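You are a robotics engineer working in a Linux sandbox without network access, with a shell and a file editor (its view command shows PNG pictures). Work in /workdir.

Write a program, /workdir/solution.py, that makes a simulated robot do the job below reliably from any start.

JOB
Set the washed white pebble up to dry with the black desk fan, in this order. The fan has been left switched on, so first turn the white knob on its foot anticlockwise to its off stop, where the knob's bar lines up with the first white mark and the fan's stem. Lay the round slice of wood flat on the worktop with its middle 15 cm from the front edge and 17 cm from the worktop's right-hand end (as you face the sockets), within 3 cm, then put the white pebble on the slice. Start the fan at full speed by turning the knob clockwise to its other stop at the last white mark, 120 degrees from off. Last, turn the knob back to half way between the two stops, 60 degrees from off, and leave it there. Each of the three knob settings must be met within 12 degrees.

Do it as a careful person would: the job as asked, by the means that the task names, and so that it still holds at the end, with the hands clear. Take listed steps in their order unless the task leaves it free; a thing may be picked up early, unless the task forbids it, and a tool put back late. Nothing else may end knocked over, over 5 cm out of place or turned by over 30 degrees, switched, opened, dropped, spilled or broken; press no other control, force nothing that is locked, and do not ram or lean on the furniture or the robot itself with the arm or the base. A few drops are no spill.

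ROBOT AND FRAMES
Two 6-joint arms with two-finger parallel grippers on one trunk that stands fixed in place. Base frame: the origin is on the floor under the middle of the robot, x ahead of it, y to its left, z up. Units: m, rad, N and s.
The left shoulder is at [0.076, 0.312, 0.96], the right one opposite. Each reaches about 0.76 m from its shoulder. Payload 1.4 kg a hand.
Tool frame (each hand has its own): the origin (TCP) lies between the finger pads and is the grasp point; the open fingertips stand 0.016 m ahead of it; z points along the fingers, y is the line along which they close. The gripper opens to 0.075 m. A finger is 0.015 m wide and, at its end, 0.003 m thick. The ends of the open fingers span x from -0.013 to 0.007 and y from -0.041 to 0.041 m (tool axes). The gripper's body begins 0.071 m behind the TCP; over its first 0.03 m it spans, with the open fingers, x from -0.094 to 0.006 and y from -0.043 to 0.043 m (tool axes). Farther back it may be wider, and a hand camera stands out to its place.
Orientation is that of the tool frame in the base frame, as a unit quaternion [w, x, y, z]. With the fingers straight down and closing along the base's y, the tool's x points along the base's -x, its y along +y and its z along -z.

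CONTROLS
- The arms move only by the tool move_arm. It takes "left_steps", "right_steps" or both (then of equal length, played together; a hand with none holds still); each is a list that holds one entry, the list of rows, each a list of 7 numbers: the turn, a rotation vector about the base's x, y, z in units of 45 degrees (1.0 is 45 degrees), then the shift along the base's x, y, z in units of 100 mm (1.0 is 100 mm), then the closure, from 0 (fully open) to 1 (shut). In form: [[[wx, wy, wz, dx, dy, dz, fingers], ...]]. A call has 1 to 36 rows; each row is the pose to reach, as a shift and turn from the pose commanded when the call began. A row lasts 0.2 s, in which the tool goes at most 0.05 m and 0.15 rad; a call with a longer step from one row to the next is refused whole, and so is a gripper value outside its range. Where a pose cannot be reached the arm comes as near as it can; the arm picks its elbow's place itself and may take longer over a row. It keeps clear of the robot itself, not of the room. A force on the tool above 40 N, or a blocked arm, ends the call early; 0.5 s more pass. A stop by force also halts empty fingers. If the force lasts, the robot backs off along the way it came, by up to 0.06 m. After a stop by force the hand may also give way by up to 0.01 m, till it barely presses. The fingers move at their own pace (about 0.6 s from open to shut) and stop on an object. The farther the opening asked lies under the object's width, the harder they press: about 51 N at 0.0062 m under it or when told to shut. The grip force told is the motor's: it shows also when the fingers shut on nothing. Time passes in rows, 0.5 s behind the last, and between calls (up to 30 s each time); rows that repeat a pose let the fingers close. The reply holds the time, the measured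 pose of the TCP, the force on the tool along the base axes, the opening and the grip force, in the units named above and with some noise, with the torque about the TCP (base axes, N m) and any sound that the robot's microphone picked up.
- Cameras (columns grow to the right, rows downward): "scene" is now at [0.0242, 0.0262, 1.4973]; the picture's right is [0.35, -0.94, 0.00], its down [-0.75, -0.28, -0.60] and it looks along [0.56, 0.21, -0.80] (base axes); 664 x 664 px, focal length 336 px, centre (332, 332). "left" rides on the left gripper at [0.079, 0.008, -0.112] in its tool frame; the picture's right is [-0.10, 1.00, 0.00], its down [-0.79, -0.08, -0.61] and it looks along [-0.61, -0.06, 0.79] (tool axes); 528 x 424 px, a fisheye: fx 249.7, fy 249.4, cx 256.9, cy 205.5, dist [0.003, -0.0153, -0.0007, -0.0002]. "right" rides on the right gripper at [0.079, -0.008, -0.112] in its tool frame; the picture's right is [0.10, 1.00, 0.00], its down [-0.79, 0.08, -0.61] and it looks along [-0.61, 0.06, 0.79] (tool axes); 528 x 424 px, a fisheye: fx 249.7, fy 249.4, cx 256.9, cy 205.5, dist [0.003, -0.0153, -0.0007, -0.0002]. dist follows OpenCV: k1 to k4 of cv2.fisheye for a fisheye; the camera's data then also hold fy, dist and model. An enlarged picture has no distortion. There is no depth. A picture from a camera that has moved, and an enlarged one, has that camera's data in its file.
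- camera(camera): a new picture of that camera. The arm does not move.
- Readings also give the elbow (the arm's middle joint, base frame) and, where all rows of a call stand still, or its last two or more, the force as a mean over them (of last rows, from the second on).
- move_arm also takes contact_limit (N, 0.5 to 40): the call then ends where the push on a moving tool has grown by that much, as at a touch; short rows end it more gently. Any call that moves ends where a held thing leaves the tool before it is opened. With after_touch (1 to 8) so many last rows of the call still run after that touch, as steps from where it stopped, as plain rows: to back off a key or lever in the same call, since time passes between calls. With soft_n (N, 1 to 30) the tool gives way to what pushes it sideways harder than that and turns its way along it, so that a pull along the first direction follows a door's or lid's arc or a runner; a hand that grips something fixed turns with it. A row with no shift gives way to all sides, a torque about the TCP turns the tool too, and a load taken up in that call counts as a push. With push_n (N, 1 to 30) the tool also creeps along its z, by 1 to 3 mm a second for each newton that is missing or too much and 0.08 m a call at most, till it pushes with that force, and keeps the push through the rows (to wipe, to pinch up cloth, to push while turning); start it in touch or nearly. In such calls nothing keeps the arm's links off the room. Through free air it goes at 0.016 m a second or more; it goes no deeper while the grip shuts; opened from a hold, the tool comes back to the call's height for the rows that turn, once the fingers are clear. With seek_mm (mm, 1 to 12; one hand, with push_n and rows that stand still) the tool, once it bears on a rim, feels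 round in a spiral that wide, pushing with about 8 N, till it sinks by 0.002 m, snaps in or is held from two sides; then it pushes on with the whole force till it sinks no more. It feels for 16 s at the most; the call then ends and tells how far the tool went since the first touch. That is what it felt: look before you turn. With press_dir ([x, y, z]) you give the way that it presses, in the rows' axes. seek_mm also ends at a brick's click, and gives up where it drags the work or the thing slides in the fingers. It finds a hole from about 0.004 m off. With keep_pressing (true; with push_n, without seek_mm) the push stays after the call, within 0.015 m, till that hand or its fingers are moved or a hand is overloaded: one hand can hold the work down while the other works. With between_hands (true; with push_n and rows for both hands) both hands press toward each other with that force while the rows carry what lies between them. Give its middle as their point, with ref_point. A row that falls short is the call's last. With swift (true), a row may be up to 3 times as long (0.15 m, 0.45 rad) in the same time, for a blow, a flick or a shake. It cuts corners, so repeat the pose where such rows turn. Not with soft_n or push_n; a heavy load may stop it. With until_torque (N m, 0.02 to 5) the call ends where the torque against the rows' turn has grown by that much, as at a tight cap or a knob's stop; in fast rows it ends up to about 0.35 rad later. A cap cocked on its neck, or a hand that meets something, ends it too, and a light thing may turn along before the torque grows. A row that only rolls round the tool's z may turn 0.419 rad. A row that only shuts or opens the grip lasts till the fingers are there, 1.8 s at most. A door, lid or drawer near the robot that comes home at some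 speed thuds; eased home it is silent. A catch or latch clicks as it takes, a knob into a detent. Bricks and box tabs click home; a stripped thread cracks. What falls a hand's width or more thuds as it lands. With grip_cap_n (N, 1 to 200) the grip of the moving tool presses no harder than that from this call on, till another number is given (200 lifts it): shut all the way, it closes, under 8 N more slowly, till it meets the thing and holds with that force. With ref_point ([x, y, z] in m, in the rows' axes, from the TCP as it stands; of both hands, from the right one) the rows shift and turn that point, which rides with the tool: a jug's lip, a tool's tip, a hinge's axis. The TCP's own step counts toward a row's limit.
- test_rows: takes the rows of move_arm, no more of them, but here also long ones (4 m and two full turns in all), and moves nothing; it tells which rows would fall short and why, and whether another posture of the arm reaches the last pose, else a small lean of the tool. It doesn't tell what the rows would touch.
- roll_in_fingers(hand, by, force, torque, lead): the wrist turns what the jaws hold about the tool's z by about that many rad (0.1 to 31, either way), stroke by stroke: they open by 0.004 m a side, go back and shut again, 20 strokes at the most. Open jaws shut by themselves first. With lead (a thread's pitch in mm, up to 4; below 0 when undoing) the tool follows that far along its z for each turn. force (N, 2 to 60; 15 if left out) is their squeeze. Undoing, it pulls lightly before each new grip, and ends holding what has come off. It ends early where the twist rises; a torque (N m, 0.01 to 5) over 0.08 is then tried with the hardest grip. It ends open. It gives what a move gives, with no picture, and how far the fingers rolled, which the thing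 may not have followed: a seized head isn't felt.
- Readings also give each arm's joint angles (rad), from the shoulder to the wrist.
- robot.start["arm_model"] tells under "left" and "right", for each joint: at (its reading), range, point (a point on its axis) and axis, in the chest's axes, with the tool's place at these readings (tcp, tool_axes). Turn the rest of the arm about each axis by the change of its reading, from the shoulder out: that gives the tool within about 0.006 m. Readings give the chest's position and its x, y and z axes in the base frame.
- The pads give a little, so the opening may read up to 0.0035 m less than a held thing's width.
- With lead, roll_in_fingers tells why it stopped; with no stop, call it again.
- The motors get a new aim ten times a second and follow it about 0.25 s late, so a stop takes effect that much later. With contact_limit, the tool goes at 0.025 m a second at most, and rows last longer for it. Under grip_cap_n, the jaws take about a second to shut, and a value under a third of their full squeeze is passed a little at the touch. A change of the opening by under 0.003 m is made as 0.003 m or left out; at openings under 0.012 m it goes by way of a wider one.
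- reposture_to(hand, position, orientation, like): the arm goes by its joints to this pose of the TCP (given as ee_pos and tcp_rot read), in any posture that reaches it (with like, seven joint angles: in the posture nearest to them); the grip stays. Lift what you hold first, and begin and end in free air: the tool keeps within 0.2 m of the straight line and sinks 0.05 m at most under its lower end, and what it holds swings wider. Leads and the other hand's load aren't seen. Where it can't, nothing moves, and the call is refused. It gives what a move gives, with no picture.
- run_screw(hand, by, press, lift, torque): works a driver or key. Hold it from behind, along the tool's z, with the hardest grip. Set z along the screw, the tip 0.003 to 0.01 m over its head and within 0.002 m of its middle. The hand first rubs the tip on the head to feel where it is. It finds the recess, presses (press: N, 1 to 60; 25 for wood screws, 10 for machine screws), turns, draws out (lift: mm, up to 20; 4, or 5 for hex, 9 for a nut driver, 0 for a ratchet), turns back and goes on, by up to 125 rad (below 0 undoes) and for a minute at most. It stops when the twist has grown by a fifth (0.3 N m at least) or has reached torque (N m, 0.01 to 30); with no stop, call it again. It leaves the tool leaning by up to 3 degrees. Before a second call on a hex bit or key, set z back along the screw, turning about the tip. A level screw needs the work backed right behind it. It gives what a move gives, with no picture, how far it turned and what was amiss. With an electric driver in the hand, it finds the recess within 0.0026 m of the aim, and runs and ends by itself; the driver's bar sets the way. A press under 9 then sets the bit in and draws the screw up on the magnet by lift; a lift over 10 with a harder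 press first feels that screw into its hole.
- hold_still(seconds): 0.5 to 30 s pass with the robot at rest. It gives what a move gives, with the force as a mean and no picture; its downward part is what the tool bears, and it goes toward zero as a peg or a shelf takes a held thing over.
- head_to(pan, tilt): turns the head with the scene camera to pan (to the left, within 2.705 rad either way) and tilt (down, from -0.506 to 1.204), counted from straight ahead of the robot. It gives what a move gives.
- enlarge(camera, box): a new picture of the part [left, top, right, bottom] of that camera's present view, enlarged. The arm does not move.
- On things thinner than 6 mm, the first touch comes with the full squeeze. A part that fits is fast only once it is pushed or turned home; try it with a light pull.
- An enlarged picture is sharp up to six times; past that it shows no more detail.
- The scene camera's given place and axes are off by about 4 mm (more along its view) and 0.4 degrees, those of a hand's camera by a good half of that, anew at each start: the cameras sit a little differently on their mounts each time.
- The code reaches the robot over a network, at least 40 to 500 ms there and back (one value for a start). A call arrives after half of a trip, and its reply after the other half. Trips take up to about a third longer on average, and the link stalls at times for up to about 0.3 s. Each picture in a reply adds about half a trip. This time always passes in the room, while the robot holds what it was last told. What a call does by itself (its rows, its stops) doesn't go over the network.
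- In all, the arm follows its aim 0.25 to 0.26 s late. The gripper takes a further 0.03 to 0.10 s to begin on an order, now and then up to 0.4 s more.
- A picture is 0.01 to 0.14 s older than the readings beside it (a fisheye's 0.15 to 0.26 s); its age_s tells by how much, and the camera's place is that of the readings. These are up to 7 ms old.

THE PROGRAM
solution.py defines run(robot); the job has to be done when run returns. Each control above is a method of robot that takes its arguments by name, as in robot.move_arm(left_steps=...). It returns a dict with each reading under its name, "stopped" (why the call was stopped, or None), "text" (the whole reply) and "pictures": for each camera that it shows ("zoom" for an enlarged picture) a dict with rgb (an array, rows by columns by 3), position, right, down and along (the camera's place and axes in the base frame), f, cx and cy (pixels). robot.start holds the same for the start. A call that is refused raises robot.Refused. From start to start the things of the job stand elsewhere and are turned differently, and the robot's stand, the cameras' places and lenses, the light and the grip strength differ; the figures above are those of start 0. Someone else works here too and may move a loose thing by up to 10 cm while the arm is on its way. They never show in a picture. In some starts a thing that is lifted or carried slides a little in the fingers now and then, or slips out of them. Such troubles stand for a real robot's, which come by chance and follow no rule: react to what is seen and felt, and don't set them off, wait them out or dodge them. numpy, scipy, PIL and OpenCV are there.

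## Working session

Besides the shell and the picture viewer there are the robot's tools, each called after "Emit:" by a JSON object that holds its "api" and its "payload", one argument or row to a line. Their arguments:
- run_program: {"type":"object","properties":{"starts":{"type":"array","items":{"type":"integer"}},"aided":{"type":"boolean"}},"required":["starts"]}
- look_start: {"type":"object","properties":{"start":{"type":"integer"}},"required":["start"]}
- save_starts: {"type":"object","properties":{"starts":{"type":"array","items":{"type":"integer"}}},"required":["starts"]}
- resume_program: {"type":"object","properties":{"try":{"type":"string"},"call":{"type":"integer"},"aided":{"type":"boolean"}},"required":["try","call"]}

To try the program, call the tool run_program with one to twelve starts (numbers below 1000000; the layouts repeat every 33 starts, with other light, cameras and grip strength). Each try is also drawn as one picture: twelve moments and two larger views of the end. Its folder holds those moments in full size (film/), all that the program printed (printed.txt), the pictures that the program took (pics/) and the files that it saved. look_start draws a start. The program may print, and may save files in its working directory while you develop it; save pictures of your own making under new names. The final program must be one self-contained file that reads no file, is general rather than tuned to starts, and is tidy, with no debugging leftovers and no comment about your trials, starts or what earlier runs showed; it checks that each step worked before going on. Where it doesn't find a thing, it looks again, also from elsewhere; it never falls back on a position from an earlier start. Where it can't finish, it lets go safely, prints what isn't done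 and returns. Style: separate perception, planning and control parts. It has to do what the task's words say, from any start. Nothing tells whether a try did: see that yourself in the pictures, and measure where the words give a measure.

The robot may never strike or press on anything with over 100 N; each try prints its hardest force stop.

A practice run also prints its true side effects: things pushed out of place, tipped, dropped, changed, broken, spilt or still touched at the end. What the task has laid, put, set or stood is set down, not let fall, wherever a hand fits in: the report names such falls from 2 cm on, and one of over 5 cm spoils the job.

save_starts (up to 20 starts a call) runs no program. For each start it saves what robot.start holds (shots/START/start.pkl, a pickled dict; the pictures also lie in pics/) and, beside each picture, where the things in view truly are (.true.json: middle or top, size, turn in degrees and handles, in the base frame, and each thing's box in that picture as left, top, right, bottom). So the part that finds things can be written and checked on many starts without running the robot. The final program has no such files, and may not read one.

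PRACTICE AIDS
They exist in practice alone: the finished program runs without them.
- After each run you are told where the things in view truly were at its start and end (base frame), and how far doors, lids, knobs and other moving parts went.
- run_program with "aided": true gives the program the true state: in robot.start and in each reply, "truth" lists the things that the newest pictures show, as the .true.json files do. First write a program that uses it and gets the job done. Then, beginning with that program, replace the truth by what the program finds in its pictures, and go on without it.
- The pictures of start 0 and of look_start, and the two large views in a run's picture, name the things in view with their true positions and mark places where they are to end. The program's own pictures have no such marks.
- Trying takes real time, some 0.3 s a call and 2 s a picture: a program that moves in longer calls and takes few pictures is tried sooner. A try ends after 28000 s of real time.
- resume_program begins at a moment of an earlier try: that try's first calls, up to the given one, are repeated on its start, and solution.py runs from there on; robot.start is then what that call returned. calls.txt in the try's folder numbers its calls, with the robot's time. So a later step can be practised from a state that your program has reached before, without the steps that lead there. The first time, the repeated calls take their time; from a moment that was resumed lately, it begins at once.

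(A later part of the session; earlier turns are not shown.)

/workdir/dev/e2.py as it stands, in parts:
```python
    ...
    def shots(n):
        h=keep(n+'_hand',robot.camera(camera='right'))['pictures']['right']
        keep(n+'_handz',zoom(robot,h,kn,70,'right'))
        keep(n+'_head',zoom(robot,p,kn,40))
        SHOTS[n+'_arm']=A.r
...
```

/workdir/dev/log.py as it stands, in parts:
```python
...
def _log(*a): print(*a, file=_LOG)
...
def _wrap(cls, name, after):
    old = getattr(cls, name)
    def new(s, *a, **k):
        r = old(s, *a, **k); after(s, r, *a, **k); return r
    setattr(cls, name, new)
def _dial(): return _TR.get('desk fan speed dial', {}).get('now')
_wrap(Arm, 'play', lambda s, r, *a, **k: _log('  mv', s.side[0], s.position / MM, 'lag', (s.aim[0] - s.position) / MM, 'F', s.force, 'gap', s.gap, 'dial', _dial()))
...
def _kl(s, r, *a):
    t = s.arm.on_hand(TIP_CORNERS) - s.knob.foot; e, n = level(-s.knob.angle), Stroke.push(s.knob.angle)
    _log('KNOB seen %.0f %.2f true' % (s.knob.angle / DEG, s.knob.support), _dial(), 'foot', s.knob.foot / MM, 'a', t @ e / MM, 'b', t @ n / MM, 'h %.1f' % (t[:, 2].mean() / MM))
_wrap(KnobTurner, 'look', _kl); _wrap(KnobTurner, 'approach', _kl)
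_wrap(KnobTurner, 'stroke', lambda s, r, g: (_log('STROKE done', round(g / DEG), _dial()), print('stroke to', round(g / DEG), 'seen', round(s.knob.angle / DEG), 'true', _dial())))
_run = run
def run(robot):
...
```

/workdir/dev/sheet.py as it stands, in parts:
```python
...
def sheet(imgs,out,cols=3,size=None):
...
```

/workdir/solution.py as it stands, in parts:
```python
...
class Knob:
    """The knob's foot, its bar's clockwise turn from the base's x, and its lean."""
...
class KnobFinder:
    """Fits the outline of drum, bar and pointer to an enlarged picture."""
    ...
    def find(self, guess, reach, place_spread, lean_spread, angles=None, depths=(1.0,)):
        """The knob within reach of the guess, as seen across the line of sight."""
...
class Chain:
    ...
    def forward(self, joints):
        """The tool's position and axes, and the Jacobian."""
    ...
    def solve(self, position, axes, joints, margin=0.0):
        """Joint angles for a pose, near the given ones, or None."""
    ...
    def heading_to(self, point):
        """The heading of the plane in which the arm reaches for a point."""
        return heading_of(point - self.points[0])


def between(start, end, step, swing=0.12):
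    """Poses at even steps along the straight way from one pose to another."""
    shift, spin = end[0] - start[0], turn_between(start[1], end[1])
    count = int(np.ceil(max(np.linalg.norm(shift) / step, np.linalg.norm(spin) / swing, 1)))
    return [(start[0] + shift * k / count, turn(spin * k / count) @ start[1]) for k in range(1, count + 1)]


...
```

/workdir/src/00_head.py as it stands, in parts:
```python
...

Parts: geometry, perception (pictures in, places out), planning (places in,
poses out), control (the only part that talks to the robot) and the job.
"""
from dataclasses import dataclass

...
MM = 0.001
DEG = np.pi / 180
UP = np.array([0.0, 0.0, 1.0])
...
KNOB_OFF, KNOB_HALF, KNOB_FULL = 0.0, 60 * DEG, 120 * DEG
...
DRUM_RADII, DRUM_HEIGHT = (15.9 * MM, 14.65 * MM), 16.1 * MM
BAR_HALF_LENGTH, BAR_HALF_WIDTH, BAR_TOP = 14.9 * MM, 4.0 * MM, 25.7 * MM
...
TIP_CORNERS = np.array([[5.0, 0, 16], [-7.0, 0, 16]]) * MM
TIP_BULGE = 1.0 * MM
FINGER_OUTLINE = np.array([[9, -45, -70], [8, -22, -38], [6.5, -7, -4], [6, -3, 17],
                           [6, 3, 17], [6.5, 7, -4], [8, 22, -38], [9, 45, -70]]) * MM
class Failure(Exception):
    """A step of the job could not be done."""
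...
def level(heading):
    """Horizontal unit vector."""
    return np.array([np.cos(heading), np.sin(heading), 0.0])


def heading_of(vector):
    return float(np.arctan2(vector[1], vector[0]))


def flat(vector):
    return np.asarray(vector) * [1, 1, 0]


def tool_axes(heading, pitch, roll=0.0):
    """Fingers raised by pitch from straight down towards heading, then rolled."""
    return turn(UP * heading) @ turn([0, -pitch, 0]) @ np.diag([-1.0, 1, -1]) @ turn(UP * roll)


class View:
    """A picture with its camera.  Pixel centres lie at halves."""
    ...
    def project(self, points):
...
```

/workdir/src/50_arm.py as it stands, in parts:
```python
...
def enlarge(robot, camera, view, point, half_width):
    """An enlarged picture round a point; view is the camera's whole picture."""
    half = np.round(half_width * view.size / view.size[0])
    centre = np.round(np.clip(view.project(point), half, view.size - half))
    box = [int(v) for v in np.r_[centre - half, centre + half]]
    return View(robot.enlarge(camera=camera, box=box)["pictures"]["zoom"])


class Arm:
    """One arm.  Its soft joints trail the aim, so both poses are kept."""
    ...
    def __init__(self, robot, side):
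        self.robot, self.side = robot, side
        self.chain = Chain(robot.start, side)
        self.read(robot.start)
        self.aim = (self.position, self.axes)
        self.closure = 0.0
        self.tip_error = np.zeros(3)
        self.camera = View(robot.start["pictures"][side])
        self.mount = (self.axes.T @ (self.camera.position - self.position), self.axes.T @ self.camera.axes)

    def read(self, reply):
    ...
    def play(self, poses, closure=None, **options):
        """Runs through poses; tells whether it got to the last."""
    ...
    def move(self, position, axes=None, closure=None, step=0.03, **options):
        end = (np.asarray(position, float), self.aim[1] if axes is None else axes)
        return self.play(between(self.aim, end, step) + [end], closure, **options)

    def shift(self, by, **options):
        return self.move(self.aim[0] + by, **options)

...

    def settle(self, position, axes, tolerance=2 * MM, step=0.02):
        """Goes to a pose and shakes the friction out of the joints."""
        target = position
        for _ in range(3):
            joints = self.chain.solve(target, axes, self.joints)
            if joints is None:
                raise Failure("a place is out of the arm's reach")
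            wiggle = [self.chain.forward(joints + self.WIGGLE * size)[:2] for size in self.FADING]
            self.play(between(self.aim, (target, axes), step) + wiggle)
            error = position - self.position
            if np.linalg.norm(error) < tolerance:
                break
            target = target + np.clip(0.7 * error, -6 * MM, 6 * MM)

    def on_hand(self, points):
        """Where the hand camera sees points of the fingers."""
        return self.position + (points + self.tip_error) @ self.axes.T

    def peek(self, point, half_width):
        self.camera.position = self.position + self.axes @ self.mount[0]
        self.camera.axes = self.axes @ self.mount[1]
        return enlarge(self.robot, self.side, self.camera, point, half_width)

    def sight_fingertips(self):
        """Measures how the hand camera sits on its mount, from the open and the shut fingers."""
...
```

```bash
cd /workdir && cat > src/42_stroke.py <<'EOF'
class Stroke:
    """One push on a half of the knob's bar, with the fingertip on the drum's shoulder.

    The tip is a narrow blade, one corner of which (the anchor) is led round the
    knob's axis.  While the blade's outer corner leads, that is the anchor, and
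    the stroke ends before the blade lies flat across the axis.
    """

    GAP, RADIUS = 2.5 * MM, 10 * MM

    def __init__(self, angle, sense, heading, corners):
        """sense: 1 is clockwise.  corners: the blade's left and right, from the TCP."""
        self.sense, self.corners = sense, corners
        outer, inner = corners if sense > 0 else corners[::-1]
        skew = sense * (90 * DEG - heading - angle)
        if skew > 22 * DEG:
            self.anchor, self.lever, self.room = outer, 7.5 * MM, skew - 8 * DEG
        else:
            self.anchor, self.lever, self.room = inner, 8.5 * MM, np.inf

    def behind_bar(self, knob, height):
        """The TCP for a tip just short of the bar, at a height over the knob's foot."""
        along, push = -self.sense * level(-knob.angle), level(90 * DEG - knob.angle)
        blade = flat(np.linspace(*self.corners, 25) - self.anchor) + along * self.lever
        lead = (blade[blade @ along <= BAR_HALF_LENGTH] @ push).max()
        anchor = along * self.lever - push * (lead + BAR_HALF_WIDTH + TIP_BULGE + self.GAP)
        return knob.foot + anchor + UP * height - self.anchor

    def offset(self, knob, tcp):
        """The anchor as seen from the knob's foot."""
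        return tcp + self.anchor - knob.foot

    def onward(self, knob, tcp, by, height):
        """The TCP for an anchor that has gone on round by an angle, and the way it then goes."""
        bearing = heading_of(self.offset(knob, tcp)) - self.sense * by
        anchor = level(bearing) * self.RADIUS + UP * height
        return knob.foot + anchor - self.anchor, level(bearing - self.sense * 90 * DEG)


def give_under(force, heading):
    """How far the aim has to lie beyond the tool for a soft arm to push with a force."""
    along, across = level(heading), level(heading + 90 * DEG)
    return (1.2 * along * (force @ along) + 7.0 * across * (force @ across)) * MM


EOF
cat > src/60_knob.py <<'EOF'
class KnobTurner:
    """Walks the knob round with the shut fingertip of an arm, in strokes."""

    HOVER, PRESSED, LIFTED = 38 * MM, 3 * MM, 52 * MM
    STEP, CLOSE_ENOUGH = 15 * DEG, 5 * DEG
    LEAST_FORCE, MORE_FORCE, MOST_FORCE = 0.5, 0.9, 5.5

    def __init__(self, arm, head):
        self.arm, self.head = arm, head
        self.heading = head.ahead + 11 * DEG
        self.axes = tool_axes(self.heading, 60 * DEG, 90 * DEG)
        self.knob = head.knob

    def set_to(self, *settings):
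        """Turns the knob to each setting in turn, and checks each with the head's camera."""
        self.approach()
        for setting in settings:
            goal = setting - self.head.ahead
            for strokes_left in range(10, -1, -1):
                angle = self.head.see_knob().angle
                if abs(goal - angle) < self.CLOSE_ENOUGH:
                    break
                if not strokes_left:
                    raise Failure(f"the knob stays at {(angle + self.head.ahead) / DEG:.0f} degrees")
                past_stop = {KNOB_OFF: -4 * DEG, KNOB_FULL: 4 * DEG}.get(setting, 0.0)
                self.stroke(angle, goal + past_stop - angle)
                self.arm.move(self.stand_off())
        self.arm.move(self.outside())

    def outside(self):
        return self.knob.foot - level(self.heading + 8 * DEG) * 0.17 + UP * 0.11

    def stand_off(self):
        """Where the hand is near the knob and out of the head's line of sight."""
        tip = self.knob.foot - level(self.heading + 35 * DEG) * 50 * MM + UP * self.HOVER
        return tip - self.axes @ TIP_CORNERS.mean(0)

    def approach(self):
        """Brings the fingertip up to the knob and finds the knob from there."""
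        self.knob = self.head.knob
        self.arm.move(self.outside(), self.axes, closure=1.0)
        self.arm.move(self.stand_off())
        seen = self.finder().find(self.knob, 20 * MM, [10 * MM] * 3, 4 * DEG,
                                  angles=self.knob.angle + np.arange(-12, 13, 6) * DEG,
                                  depths=(0.9, 0.95, 1, 1.05, 1.1))
        if seen.support < 0.5:
            raise Failure("the hand camera does not find the knob")
        self.knob = seen

    def finder(self):
        view = self.arm.peek(self.knob.foot + UP * 12 * MM, 50)
        return KnobFinder(view, view.project(self.arm.on_hand(FINGER_OUTLINE)))

    def look(self, first, last):
        """Follows the knob with the hand camera; its angle lies between two bounds."""
        low, high = sorted((first, last))
        seen = self.finder().find(self.knob, 5 * MM, np.array([1, 2, 1.5]) * MM, 0.5 * DEG,
                                  angles=np.arange(low, high + DEG, 6 * DEG))
        if seen.support > 0.5:
            self.knob = replace(seen, angle=float(np.clip(seen.angle, low, high)))

    def stroke(self, angle, by):
        """Sets the tip down behind the bar, turns it by up to so much and lifts the tip again."""
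        arm = self.arm
        self.knob = replace(self.knob, angle=angle)
        plan = Stroke(angle, np.sign(by), self.heading, (TIP_CORNERS + arm.tip_error) @ self.axes.T)
        for _ in range(3):
            arm.settle(plan.behind_bar(self.knob, self.HOVER), self.axes)
            self.look(angle - 8 * DEG, angle + 8 * DEG)
            if np.linalg.norm(flat(plan.behind_bar(self.knob, 0) - arm.position)) < 2 * MM:
                break
        slack = flat(arm.aim[0] - arm.position)
        arm.move(plan.behind_bar(self.knob, self.PRESSED) + slack, step=6 * MM)
        if self.on_shoulder(plan):
            self.push(plan, min(abs(by), plan.room), slack)
        place, onward = plan.onward(self.knob, arm.position, 0, self.PRESSED)
        eased = flat(arm.position) + UP * place[2] + slack + give_under(-0.6 * onward, self.reach_heading())
        arm.move(eased, step=6 * MM)
        arm.move(eased + UP * (self.LIFTED - self.PRESSED), step=12 * MM)

    def reach_heading(self):
        return self.arm.chain.heading_to(self.knob.foot)

    def on_shoulder(self, plan):
        offset = plan.offset(self.knob, self.arm.position)
        return np.hypot(*offset[:2]) < 17 * MM and DRUM_HEIGHT - 5 * MM < offset[2] < BAR_TOP - 3 * MM

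    def push(self, plan, amount, slack):
        """Leads the tip round in steps, with more force where it does not follow."""
        arm, force, start, travel = self.arm, self.LEAST_FORCE, self.knob.angle, 0.0
        for _ in range(24):
            left = amount - max(plan.sense * (self.knob.angle - start), travel - 25 * DEG)
            if left < 3 * DEG or force > self.MOST_FORCE or not self.on_shoulder(plan):
                return
            step = min(self.STEP, left)
            position, before = arm.position, plan.offset(self.knob, arm.position)
            place, onward = plan.onward(self.knob, position, step, self.PRESSED)
            if not arm.move(place + slack + give_under(force * onward, self.reach_heading()), step=3 * MM):
                return
            if np.linalg.norm(arm.position - position) > 0.7 * MM or arm.clicked:
                self.look(self.knob.angle - plan.sense * 6 * DEG, self.knob.angle + plan.sense * 54 * DEG)
            gone = plan.sense * angle_between(plan.offset(self.knob, arm.position), before)
            travel += gone
            force = force + self.MORE_FORCE if gone < step / 3 else max(force / 2, self.LEAST_FORCE)


EOF
python - <<'EOF'
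p='/workdir/src/00_head.py'; s=open(p).read()
s=s.replace("from dataclasses import dataclass","from dataclasses import dataclass, replace")
s=s.replace('''def flat(vector):''','''def angle_between(first, second):
    """Anticlockwise turn, seen from above, from one vector to another."""
    return (heading_of(second) - heading_of(first) + np.pi) % (2 * np.pi) - np.pi


def flat(vector):''')
open(p,'w').write(s)
p='/workdir/src/50_arm.py'; s=open(p).read()
a=s.index("    def settle("); b=s.index("    def on_hand(")
s=s[:a]+'''    def settle(self, position, axes, step=0.02):
        """Goes to a pose and shakes the friction out of the joints."""
        for _ in range(3):
            target = position + self.sag
            joints = self.chain.solve(target, axes, self.joints)
            if joints is None:
                raise Failure("a place is out of the arm's reach")
            wiggle = [self.chain.forward(joints + self.WIGGLE * size)[:2] for size in self.FADING]
            self.play(between(self.aim, (target, axes), step) + wiggle)
            error = position - self.position
            self.sag = np.clip(self.sag + 0.5 * error, -12 * MM, 12 * MM)
            if np.hypot(*error[:2]) < 2 * MM and abs(error[2]) < 5 * MM:
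                break

'''+s[b:]
s=s.replace("        self.tip_error = np.zeros(3)\n","        self.sag = 3 * MM * UP\n        self.tip_error = np.zeros(3)\n")
open(p,'w').write(s)
p='/workdir/dev/log.py'; s=open(p).read()
s=s.replace("Stroke.push(s.knob.angle)","level(90*DEG-s.knob.angle)")
s=s.replace("_wrap(KnobTurner, 'look', _kl); _wrap(KnobTurner, 'approach', _kl)","_wrap(KnobTurner, 'look', _kl); _wrap(KnobTurner, 'approach', _kl)")
a=s.index("_wrap(KnobTurner, 'stroke'"); b=s.index("_run = run")
s=s[:a]+'''_wrap(KnobTurner, 'stroke', lambda s, r, a, b: _log('STROKE from %.0f by %.0f -> true' % (a / DEG, b / DEG), _dial()))
_wrap(Head, 'see_knob', lambda s, r: _log('HEAD %.1f %.2f true' % (r.angle / DEG, r.support), _dial(), r.foot / MM))
'''+s[b:]
open(p,'w').write(s)
EOF
cat > dev/e6.py <<'EOF'
class Head:
    def __init__(s,robot):
        s.robot=robot; s.ahead=0.
        robot.head_to(pan=0,tilt=0.8)
        r=robot.camera(camera='scene'); s.view=View(r['pictures']['scene'])
        K=np.array({t['name']:t for t in r['truth']}['desk fan speed dial']['pivot'])
        s.knob=Knob(K,0.,np.zeros(2))
    def see_knob(s):
        v=enlarge(s.robot,'scene',s.view,s.knob.foot,30)
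        s.knob=KnobFinder(v).find(s.knob,15*MM,[10*MM,10*MM,1*MM],0.5*DEG)
        return s.knob
def run(robot):
    A=Arm(robot,'right'); H=Head(robot)
    A.shift([0,0,0.09])
    A.move(A.aim[0]+[0.03,0,0.10],tool_axes(0,30*DEG))
    A.move([0.45,-0.36,1.12],tool_axes(-25*DEG,65*DEG))
    A.sight_fingertips()
    robot.camera(camera='scene')
    enlarge(robot,'scene',H.view,H.knob.foot+[-0.17,0.06,-0.036],150)
    H.see_knob()
    KnobTurner(A,H).set_to(KNOB_OFF,KNOB_FULL,KNOB_HALF)
EOF
cat src/*.py dev/e6.py dev/log.py > solution.py; cd /tmp && python -c "import sys; sys.path.insert(0,'/workdir'); import solution"
```

```text
(no output)
```

Emit:
{"api": "run_program", "payload": {
  "starts": [0,1,2],
  "aided": true
}}

```text
start 0: the program ran to its end; ended at 239 s after 152 calls; force stops 0; side effects: none; picture: runs/012_start0/film.png
truly, at the start (base frame, m): desk fan speed dial middle [0.663, 0.02, 0.957], turned to 85.0 degrees (shut 0.0, open 120.0); wood plaque middle [0.418, 0.189, 0.916], turned 130.0 degrees; spot before the fan top [0.448, 0.02, 0.91], turned 0.0 degrees; white quartz pebble middle [0.564, 0.219, 0.926], turned 96.0 degrees; measuring jug middle [0.478, 0.46, 0.982], turned -90.0 degrees; kettle switch middle [0.621, 0.423, 0.948], turned to 0.0 degrees (shut 0.0, open 14.0)
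truly, at the end (base frame, m): desk fan speed dial middle [0.663, 0.02, 0.957], turned to 59.9 degrees (shut 0.0, open 120.0); wood plaque middle [0.418, 0.189, 0.916], turned 130.0 degrees; spot before the fan top [0.448, 0.02, 0.91], turned 0.0 degrees; white quartz pebble middle [0.564, 0.219, 0.926], turned 96.0 degrees; desk fan vanes middle [0.691, 0.02, 1.175], turned to 427440.6 degrees (shut 0.0, open 180.0); desk fan middle [0.733, 0.02, 1.109], turned -90.0 degrees; measuring jug middle [0.478, 0.46, 0.982], turned -90.0 degrees; kettle switch middle [0.621, 0.423, 0.948], turned to 0.0 degrees (shut 0.0, open 14.0); desk fan cord middle [0.868, 0.147, 0.934]
truly, parts that move: desk fan speed dial turns from 0 (shut) to 120 (open) degrees: 85 at the start, -0 to 120 on the way, 59.9 at the end; kettle switch turns from 0 (shut) to 14 (open) degrees: 0 at the start, 0 to 0 on the way, 0 at the end; desk fan vanes turns from 0 (shut) to 180 (open) degrees: 55.8 at the start, 55.8 to 427441 on the way, 427441 at the end; fan socket switch turns from -7 (shut) to 7 (open) degrees: 7 at the start, 7 to 7 on the way, 7 at the end; kettle socket switch turns from -7 (shut) to 7 (open) degrees: 7 at the start, 7 to 7 on the way, 7 at the end

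start 1: the program crashed; ended at 416 s after 263 calls; force stops 0; side effects: none; picture: runs/012_start1/film.png
truly, at the start (base frame, m): desk fan speed dial middle [0.713, -0.13, 0.957], turned to 85.0 degrees (shut 0.0, open 120.0); wood plaque middle [0.493, 0.114, 0.916], turned -169.0 degrees; spot before the fan top [0.498, -0.13, 0.91], turned 0.0 degrees; white quartz pebble middle [0.606, 0.086, 0.926], turned -21.0 degrees; measuring jug middle [0.528, 0.31, 0.982], turned -90.0 degrees; kettle switch middle [0.671, 0.273, 0.948], turned to 0.0 degrees (shut 0.0, open 14.0); left cupboard door middle [0.397, 0.311, 0.51], turned to 0.0 degrees (shut 0.0, open 94.0); right cupboard door middle [0.397, -0.082, 0.51], turned to 0.0 degrees (shut 0.0, open 94.0)
truly, at the end (base frame, m): desk fan speed dial middle [0.713, -0.13, 0.957], turned to 0.7 degrees (shut 0.0, open 120.0); wood plaque middle [0.493, 0.114, 0.916], turned -169.0 degrees; spot before the fan top [0.498, -0.13, 0.91], turned 0.0 degrees; white quartz pebble middle [0.606, 0.086, 0.926], turned -21.0 degrees; desk fan middle [0.783, -0.13, 1.109], turned -90.0 degrees; desk fan vanes middle [0.741, -0.13, 1.175], turned to 19560.3 degrees (shut 0.0, open 180.0); measuring jug middle [0.528, 0.31, 0.982], turned -90.0 degrees; desk fan cord middle [0.918, -0.003, 0.934]; desk fan plug middle [0.956, 0.055, 1.05], turned -90.0 degrees; kettle switch middle [0.671, 0.273, 0.948], turned to 0.0 degrees (shut 0.0, open 14.0); left cupboard door middle [0.397, 0.311, 0.51], turned to 0.0 degrees (shut 0.0, open 94.0); fan socket switch middle [0.954, 0.055, 1.137], turned to 7.0 degrees (shut -7.0, open 7.0); kettle base plug middle [0.956, 0.15, 1.05], turned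 -90.0 degrees; kettle base cord middle [0.909, 0.206, 0.934]
truly, parts that move: desk fan speed dial turns from 0 (shut) to 120 (open) degrees: 85 at the start, -0 to 85 on the way, 0.7 at the end; kettle switch turns from 0 (shut) to 14 (open) degrees: 0 at the start, 0 to 0 on the way, 0 at the end; left cupboard door turns from 0 (shut) to 94 (open) degrees: 0 at the start, 0 to 0 on the way, 0 at the end; right cupboard door turns from 0 (shut) to 94 (open) degrees: 0 at the start, 0 to 0 on the way, 0 at the end; desk fan vanes turns from 0 (shut) to 180 (open) degrees: 55.8 at the start, 55.8 to 19560.3 on the way, 19560.3 at the end; fan socket switch turns from -7 (shut) to 7 (open) degrees: 7 at the start, 7 to 7 on the way, 7 at the end; kettle socket switch turns from -7 (shut) to 7 (open) degrees: 7 at the start, 7 to 7 on the way, 7 at the end
Traceback (most recent call last):
  File "solution.py", line 644, in run
    try: _run(_Spy(robot))
         ~~~~^^^^^^^^^^^^^
  File "solution.py", line 607, in run
    KnobTurner(A,H).set_to(KNOB_OFF,KNOB_FULL,KNOB_HALF)
    ~~~~~~~~~~~~~~~~~~~~~~^^^^^^^^^^^^^^^^^^^^^^^^^^^^^^
  File "solution.py", line 504, in set_to
    raise Failure(f"the knob stays at {(angle + self.head.ahead) / DEG:.0f} degrees")
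<run_path>.Failure: the knob stays at -1 degrees

start 2: the program crashed; ended at 232 s after 161 calls; force stops 0; side effects: none; picture: runs/012_start2/film.png
truly, at the start (base frame, m): desk fan speed dial middle [0.713, -0.13, 0.957], turned to 85.0 degrees (shut 0.0, open 120.0); wood plaque middle [0.495, 0.098, 0.916], turned 77.0 degrees; spot before the fan top [0.498, -0.13, 0.91], turned 0.0 degrees; white quartz pebble middle [0.604, 0.095, 0.926], turned -90.0 degrees; measuring jug middle [0.528, 0.31, 0.982], turned -90.0 degrees; kettle switch middle [0.671, 0.273, 0.948], turned to 0.0 degrees (shut 0.0, open 14.0); left cupboard door middle [0.397, 0.311, 0.51], turned to 0.0 degrees (shut 0.0, open 94.0); right cupboard door middle [0.397, -0.082, 0.51], turned to 0.0 degrees (shut 0.0, open 94.0)
truly, at the end (base frame, m): desk fan speed dial middle [0.713, -0.13, 0.957], turned to 0.0 degrees (shut 0.0, open 120.0); wood plaque middle [0.495, 0.098, 0.916], turned 77.0 degrees; spot before the fan top [0.498, -0.13, 0.91], turned 0.0 degrees; white quartz pebble middle [0.604, 0.095, 0.926], turned -90.0 degrees; desk fan middle [0.783, -0.13, 1.109], turned -90.0 degrees; desk fan vanes middle [0.741, -0.13, 1.175], turned to 21026.9 degrees (shut 0.0, open 180.0); measuring jug middle [0.528, 0.31, 0.982], turned -90.0 degrees; desk fan cord middle [0.918, -0.003, 0.934]; desk fan plug middle [0.956, 0.055, 1.05], turned -90.0 degrees; kettle switch middle [0.671, 0.273, 0.948], turned to 0.0 degrees (shut 0.0, open 14.0); left cupboard door middle [0.397, 0.311, 0.51], turned to 0.0 degrees (shut 0.0, open 94.0); fan socket switch middle [0.954, 0.055, 1.137], turned to 7.0 degrees (shut -7.0, open 7.0); kettle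 base plug middle [0.956, 0.15, 1.05], turned -90.0 degrees; kettle base cord middle [0.909, 0.206, 0.934]
truly, parts that move: desk fan speed dial turns from 0 (shut) to 120 (open) degrees: 85 at the start, -0 to 85 on the way, 0 at the end; kettle switch turns from 0 (shut) to 14 (open) degrees: 0 at the start, 0 to 0 on the way, 0 at the end; left cupboard door turns from 0 (shut) to 94 (open) degrees: 0 at the start, 0 to 0 on the way, 0 at the end; right cupboard door turns from 0 (shut) to 94 (open) degrees: 0 at the start, 0 to 0 on the way, 0 at the end; desk fan vanes turns from 0 (shut) to 180 (open) degrees: 55.8 at the start, 55.8 to 21026.9 on the way, 21026.9 at the end; fan socket switch turns from -7 (shut) to 7 (open) degrees: 7 at the start, 7 to 7 on the way, 7 at the end; kettle socket switch turns from -7 (shut) to 7 (open) degrees: 7 at the start, 7 to 7 on the way, 7 at the end
Traceback (most recent call last):
  File "solution.py", line 644, in run
    try: _run(_Spy(robot))
         ~~~~^^^^^^^^^^^^^
  File "solution.py", line 607, in run
    KnobTurner(A,H).set_to(KNOB_OFF,KNOB_FULL,KNOB_HALF)
    ~~~~~~~~~~~~~~~~~~~~~~^^^^^^^^^^^^^^^^^^^^^^^^^^^^^^
  File "solution.py", line 504, in set_to
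    raise Failure(f"the knob stays at {(angle + self.head.ahead) / DEG:.0f} degrees")
<run_path>.Failure: the knob stays at -1 degrees
```

```bash
cd /workdir && for d in runs/012_*; do echo $d; grep "^TIP\|^HEAD\|^STROKE\|stopped\|reach" $d/log.txt | cut -c1-120; done
```

```text
runs/012_start0
TIP True [ 1.  -1.7 -1. ]
HEAD 84.5 0.80 true 85.0 [664.1  23.1 947.1]
HEAD 84.9 0.80 true 85.0 [663.1  23.  948.1]
STROKE from 85 by -89 -> true 0.6
HEAD 1.7 0.58 true 0.6 [662.7  23.  948.3]
HEAD 2.7 0.57 true 0.6 [662.5  23.  948.6]
STROKE from 3 by 121 -> true 47.6
HEAD 47.0 0.72 true 47.6 [662.1  23.  948.9]
STROKE from 47 by 77 -> true 79.9
HEAD 80.2 0.84 true 79.9 [661.4  23.  949.5]
STROKE from 80 by 44 -> true 119.4
HEAD 120.3 0.77 true 119.5 [661.2  22.9 949.7]
HEAD 120.1 0.78 true 119.5 [661.1  22.9 949.9]
STROKE from 120 by -60 -> true 77.2
HEAD 77.1 0.86 true 77.2 [660.7  23.  950.2]
STROKE from 77 by -17 -> true 59.8
HEAD 59.3 0.79 true 59.8 [660.6  22.9 950.3]
runs/012_start1
TIP True [-0.5 -0.6 -1. ]
HEAD 90.0 0.54 true 85.0 [ 723.  -122.3  946.7]
HEAD 85.1 0.57 true 85.0 [ 722.1 -121.9  947.9]
STROKE from 85 by -89 -> true -0.0
HEAD 2.4 0.50 true -0.0 [ 721.1 -121.9  948.3]
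HEAD 2.3 0.50 true -0.0 [ 720.5 -121.8  948.7]
STROKE from 2 by 122 -> true 0.2
HEAD 2.2 0.50 true 0.2 [ 720.  -121.7  949.2]
STROKE from 2 by 122 -> true 0.1
HEAD 1.8 0.52 true 0.1 [ 719.5 -121.5  949.6]
STROKE from 2 by 122 -> true 0.1
HEAD 1.5 0.54 true 0.1 [ 718.8 -121.4  950.2]
STROKE from 2 by 122 -> true 0.1
HEAD 1.4 0.55 true 0.1 [ 718.2 -121.3  950.8]
STROKE from 1 by 123 -> true 0.1
HEAD 0.4 0.56 true 0.1 [ 717.5 -121.1  951.3]
STROKE from 0 by 124 -> true 0.1
HEAD 0.3 0.58 true 0.1 [ 716.9 -120.9  951.9]
STROKE from 0 by 124 -> true 0.3
HEAD 0.1 0.58 true 0.3 [ 716.4 -120.8  952.3]
STROKE from 0 by 124 -> true 0.7
HEAD -0.6 0.58 true 0.7 [ 715.9 -120.7  952.7]
STROKE from -1 by 125 -> true 0.5
HEAD -0.9 0.60 true 0.5 [ 715.5 -120.6  953.1]
STROKE from -1 by 125 -> true 0.7
HEAD -0.9 0.58 true 0.7 [ 715.1 -120.5  953.4]
runs/012_start2
TIP True [ 0.7  1.3 -3.3]
HEAD 85.3 0.87 true 85.0 [ 705.7 -129.7  946.2]
HEAD 85.6 0.87 true 85.0 [ 705.6 -129.7  946.3]
STROKE from 86 by -90 -> true 0.0
HEAD 0.1 0.63 true 0.0 [ 705.4 -129.6  946.5]
HEAD -0.9 0.64 true 0.0 [ 705.2 -129.6  946.7]
STROKE from -1 by 125 -> true 0.4
HEAD 0.1 0.63 true 0.4 [ 705.1 -129.5  946.8]
STROKE from 0 by 124 -> true 0.0
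HEAD -0.9 0.66 true 0.0 [ 705.  -129.5  946.9]
STROKE from -1 by 125 -> true 0.0
HEAD -0.8 0.66 true 0.0 [ 704.9 -129.5  947. ]
STROKE from -1 by 125 -> true 0.7
HEAD -0.1 0.67 true 0.7 [ 704.8 -129.4  947. ]
STROKE from -0 by 124 -> true 0.6
HEAD -0.3 0.68 true 0.6 [ 704.7 -129.3  947.1]
STROKE from -0 by 124 -> true 0.0
HEAD -1.2 0.66 true 0.0 [ 704.6 -129.3  947.3]
STROKE from -1 by 125 -> true 0.3
HEAD -0.7 0.68 true 0.3 [ 704.5 -129.3  947.3]
STROKE from -1 by 125 -> true 0.0
HEAD -1.3 0.67 true 0.0 [ 704.4 -129.3  947.4]
STROKE from -1 by 125 -> true 0.7
HEAD -0.3 0.70 true 0.7 [ 704.4 -129.2  947.4]
STROKE from -0 by 124 -> true 0.0
HEAD -1.2 0.68 true 0.0 [ 704.3 -129.2  947.5]
```

```bash
cd /workdir && cat > dev/seg.py <<'EOF'
import sys,re
# usage: seg.py rundir n  -> log lines of the n-th stroke
L=open(sys.argv[1]+'/log.txt').read().split('\n'); n=int(sys.argv[2]); idx=[-1]+[i for i,l in enumerate(L) if l.startswith('STROKE')]
for l in L[idx[n]+1:idx[n+1]+1]:
    l=re.sub(r' +',' ',l).replace('gap 0.0 ','')
    print(l[:130], end=' ' if l.startswith(' pic') else '\n')
EOF
python dev/seg.py runs/012_start1 1; python dev/seg.py runs/012_start2 1
```

```text
 mv r [ 664.8 -163.3 982.2] lag [ 0.4 -0.1 7.3] F [ 8.4 2.1 -0.5] dial -0.0
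 pic 25 enlarge scene HEAD 2.4 0.50 true -0.0 [ 721.1 -121.9 948.3]
 pic 26 enlarge scene HEAD 2.3 0.50 true -0.0 [ 720.5 -121.8 948.7]
 mv r [ 693.8 -138.8 988.4] lag [ 1.3 -0.8 4. ] F [4.1 0.7 0.4] dial -0.0
 pic 27 enlarge right KNOB seen -1 0.72 true -0.0 foot [ 714.1 -130.1 943.2] a [-8.8 -6.6] b [ -1.7 -13.6] h 37.0
 mv r [ 695.5 -143.7 989.3] lag [ 0.6 -1.2 3.4] F [ 5.7 0.9 -0.8] dial -0.0
 pic 28 enlarge right KNOB seen -1 0.71 true -0.0 foot [ 714.9 -132. 943.3] a [-7.8 -5.7] b [ -4.8 -16.6] h 37.8
 mv r [ 695.8 -146.6 989.7] lag [ 0.9 -0.5 3.1] F [-4. -1.4 -1.5] dial -0.0
 pic 29 enlarge right KNOB seen -1 0.69 true -0.0 foot [ 714.9 -132.2 943.1] a [-7.7 -5.5] b [ -7.5 -19.3] h 38.4
 mv r [ 696.9 -146.5 966.4] lag [ -0.1 -0.6 -12.2] F [-0.4 0.3 2.4] dial 0.0
 mv r [ 696.5 -143.8 966.5] lag [ -1.6 1.7 -12.3] F [ 1.6 -1.2 1.2] dial 0.0
 pic 30 enlarge right KNOB seen -1 0.74 true 0.0 foot [ 714.9 -129.6 942.2] a [-6.7 -4.5] b [ -7.2 -19. ] h 16.5
 mv r [ 697.1 -141.4 966.5] lag [ -4.3 8. -13.2] F [-0.2 -2.6 2.8] dial 0.1
 pic 31 enlarge right KNOB seen -1 0.74 true 0.1 foot [ 715.1 -128.6 942. ] a [-6.1 -4.1] b [ -6. -17.9] h 16.8
 mv r [ 697.9 -140.2 966.4] lag [ -7. 14.5 -13.4] F [ 1.6 -2.1 2.7] dial 0.1
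 pic 32 enlarge right KNOB seen -1 0.76 true 0.1 foot [ 714.9 -128.2 941.8] a [-5. -3.2] b [ -5.5 -17.4] h 17.0
 mv r [ 698.7 -139.3 966.4] lag [ -9.7 19.7 -13.6] F [ 2.4 -3.3 2. ] dial 0.2
 pic 33 enlarge right KNOB seen -1 0.75 true 0.2 foot [ 715.1 -127.5 941.7] a [-4.2 -2.7] b [ -5.6 -17.5] h 17.1
 mv r [ 699.1 -138.8 966.5] lag [-11.7 25. -13.7] F [ 2.9 -2.8 1.1] dial 0.3
 mv r [ 699.7 -138.1 966.5] lag [-14.2 30.2 -13.7] F [ 1.4 -5.1 1.8] dial 0.3
 pic 34 enlarge right KNOB seen -1 0.76 true 0.3 foot [ 714.8 -126.9 941.9] a [-2.6 -1.5] b [ -5.4 -17.4] h 17.1
 mv r [ 703.3 -143.8 966.2] lag [ -1.5 2. -13.2] F [-5.9 -0.3 0.8] dial 0.0
 mv r [ 702. -142.6 985.4] lag [-0.2 0.8 16.6] F [ 0. -0.7 -2.9] dial 0.2
STROKE from 2 by 122 -> true 0.2
 mv r [ 663.3 -162.9 988.5] lag [ 0. -1.6 7.6] F [ 6.3 2.8 -0.1] dial 0.0
 pic 24 enlarge scene HEAD 0.1 0.63 true 0.0 [ 705.4 -129.6 946.5]
 pic 25 enlarge scene HEAD -0.9 0.64 true 0.0 [ 705.2 -129.6 946.7]
 mv r [ 694. -143.5 991.8] lag [0.5 1.4 3.9] F [-3.6 -0.8 -1.9] dial 0.0
 pic 26 enlarge right KNOB seen -0 0.73 true 0.0 foot [ 712.4 -129.5 950.6] a [-8.2 -6. ] b [ -6.1 -17.9] h 35.9
 mv r [ 697.9 -143.2 981.4] lag [ -2.8 -0.3 -22.6] F [-1.2 -0.4 3.2] dial 0.5
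 mv r [ 700.8 -144. 981. ] lag [ -1.1 -0.8 -22.2] F [-7.2 -1.5 2.1] dial 0.5
 mv r [ 699.6 -144.3 998.6] lag [ 0.1 -0.5 9.2] F [ 1.2 1.3 -1.7] dial 0.4
STROKE from -1 by 125 -> true 0.4
```

```bash
cd /workdir && grep -A1 "^KNOB" runs/012_start2/log.txt | grep -v "^--" | tail -36 | cut -c1-110 | sed 's/  */ /g' | paste - - | cut -c1-190; cat > dev/show.py <<'EOF'
import sys,pickle
sys.path.insert(0,'/workdir')
from dev.sheet import sheet
S=pickle.load(open(sys.argv[1]+'/shots.pkl','rb'))
ids=[int(a) for a in sys.argv[2:]]
sheet([(i,S[i]['rgb']) for i in ids],'view/a.jpg',cols=min(3,len(ids)),size=480 if len(ids)>2 else 664)
EOF
python dev/show.py runs/012_start2 1 2 3 26 25 5
```

```text
KNOB seen -0 0.73 true 0.3 foot [ 712.8 -128.8 949.1] a [-5.4 -3.6] b [ -6.5 -18.3] h 16.8	 mv r [ 697.3 -142. 970.7] lag [ -9.7 21.5 -13.3] F [ 1.6 -3.5 2.8] gap 0.0 dial 0.4
KNOB seen -0 0.74 true 0.4 foot [ 712.8 -128.5 949.1] a [-4.6 -3. ] b [ -6.3 -18.2] h 16.8	 mv r [ 697.6 -141.2 970.6] lag [-11.7 26.3 -13.3] F [ 2.5 -3.1 2. ] gap 0.0 dial 0.2
KNOB seen -0 0.74 true 0.2 foot [ 712.8 -127.8 948.9] a [-4.2 -2.8] b [ -6.3 -18.2] h 16.8	 mv r [ 697.7 -140.4 970.9] lag [-13.7 31.4 -13.7] F [ 3.7 -2.6 2.3] gap 0.0 dial 0.2
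KNOB seen -1 0.74 true 0.2 foot [ 711.8 -127. 949.5] a [-2.9 -1.8] b [ -6.5 -18.5] h 16.6	 mv r [ 700.6 -146. 971.2] lag [ -1.4 3.4 -13.4] F [-2.5 -0.1 0.8] gap 0.0 dial 0.0
KNOB seen 0 0.72 true 0.7 foot [ 712.3 -129.3 950.7] a [-7.7 -5.3] b [ -5.7 -17.5] h 33.9	 mv r [ 696.7 -143.2 981.4] lag [ -2.3 -0. -22.4] F [-0.4 0.6 3.2] gap 0.0 dial 0.7
KNOB seen 0 0.74 true 0.6 foot [ 712.5 -129.9 951.1] a [-8.6 -6.3] b [ -6.4 -18.2] h 32.6	 mv r [ 697.5 -144.2 981.2] lag [ -1.8 -0.5 -21.8] F [0.3 0.1 3.8] gap 0.0 dial 0.6
KNOB seen -0 0.72 true 0.0 foot [ 712.3 -129.2 951.2] a [-6.2 -4. ] b [ -9.5 -21.2] h 40.9	 mv r [ 693.7 -143.8 994.8] lag [0.9 0.6 3. ] F [5.4 1.5 0.6] gap 0.0 dial 0.0
KNOB seen -0 0.71 true 0.0 foot [ 712.3 -130.2 950.9] a [-8.3 -6. ] b [ -5.8 -17.5] h 38.6	 mv r [ 697.1 -144.8 981.3] lag [ -1.7 -0.2 -22.1] F [-1.3 0.2 2.6] gap 0.0 dial 0.3
KNOB seen 0 0.73 true 0.3 foot [ 712.5 -130.4 951.2] a [-8.4 -6.1] b [ -7. -18.8] h 36.6	 mv r [ 698.2 -144.7 981.2] lag [ -2.3 -0.5 -21.7] F [-1.6 0.5 3.2] gap 0.0 dial 0.3
KNOB seen -0 0.72 true 0.0 foot [ 712.5 -129.9 951.3] a [-6.8 -4.6] b [ -9.3 -21.1] h 36.6	 mv r [ 695.1 -145.3 971.3] lag [ -0.1 2. -11.7] F [ 0.3 -0.3 1.7] gap 0.0 dial 0.0
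KNOB seen -0 0.74 true 0.1 foot [ 712.9 -129.7 949.7] a [-6.9 -4.8] b [ -7. -18.8] h 16.6	 mv r [ 696.5 -143.4 971.1] lag [ -5.1 12. -13.2] F [ 1. -1.6 2.9] gap 0.0 dial 0.1
KNOB seen -0 0.75 true 0.1 foot [ 713.2 -129.1 949.2] a [-6. -4.1] b [ -6.8 -18.6] h 17.0	 mv r [ 697.1 -142.4 971. ] lag [ -7.1 17.1 -13.6] F [ 0.2 -1.8 3.2] gap 0.0 dial 0.3
KNOB seen -0 0.74 true 0.3 foot [ 712.9 -128.6 949. ] a [-5.1 -3.3] b [ -6.4 -18.3] h 17.0	 mv r [ 697.6 -141.8 971. ] lag [ -9.6 22.3 -13.7] F [ 1.6 -3.2 2.7] gap 0.0 dial 0.2
KNOB seen -0 0.74 true 0.3 foot [ 712.9 -128.3 949. ] a [-4.4 -2.9] b [ -6.3 -18.2] h 17.1	 mv r [ 697.8 -141.4 970.9] lag [-11.6 27.5 -13.6] F [ 1.2 -3.8 1.9] gap 0.0 dial 0.1
KNOB seen 2 0.71 true 0.0 foot [ 712.6 -126.9 949.2] a [-2.7 -1. ] b [ -6.8 -18.6] h 16.6	 mv r [ 701.9 -145.5 970.7] lag [ -1.8 4.2 -13.2] F [-7.5 -1.2 0.7] gap 0.0 dial 0.0
KNOB seen 0 0.74 true 0.7 foot [ 712.6 -129.8 950.7] a [-7.5 -5.1] b [ -4.7 -16.5] h 36.4	 mv r [ 694.9 -143.3 994. ] lag [ 0.5 -0.4 4.3] F [2. 0.4 0.1] gap 0.0 dial 0.7
KNOB seen 1 0.74 true 0.7 foot [ 712.6 -130.9 951. ] a [-7.4 -5. ] b [ -4.7 -16.5] h 37.7	 mv r [ 695.9 -143.7 995.7] lag [-0.6 -1.9 2.9] F [-6.8 -1.5 -1.1] gap 0.0 dial 0.7
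KNOB seen 1 0.73 true 0.7 foot [ 712.8 -132.3 951. ] a [-7.8 -5.3] b [ -6. -17.8] h 37.1	 mv r [ 697.6 -146.5 981.2] lag [ -2.7 -1.8 -22. ] F [-3.2 -1.5 2. ] gap 0.0 dial 0.5
```

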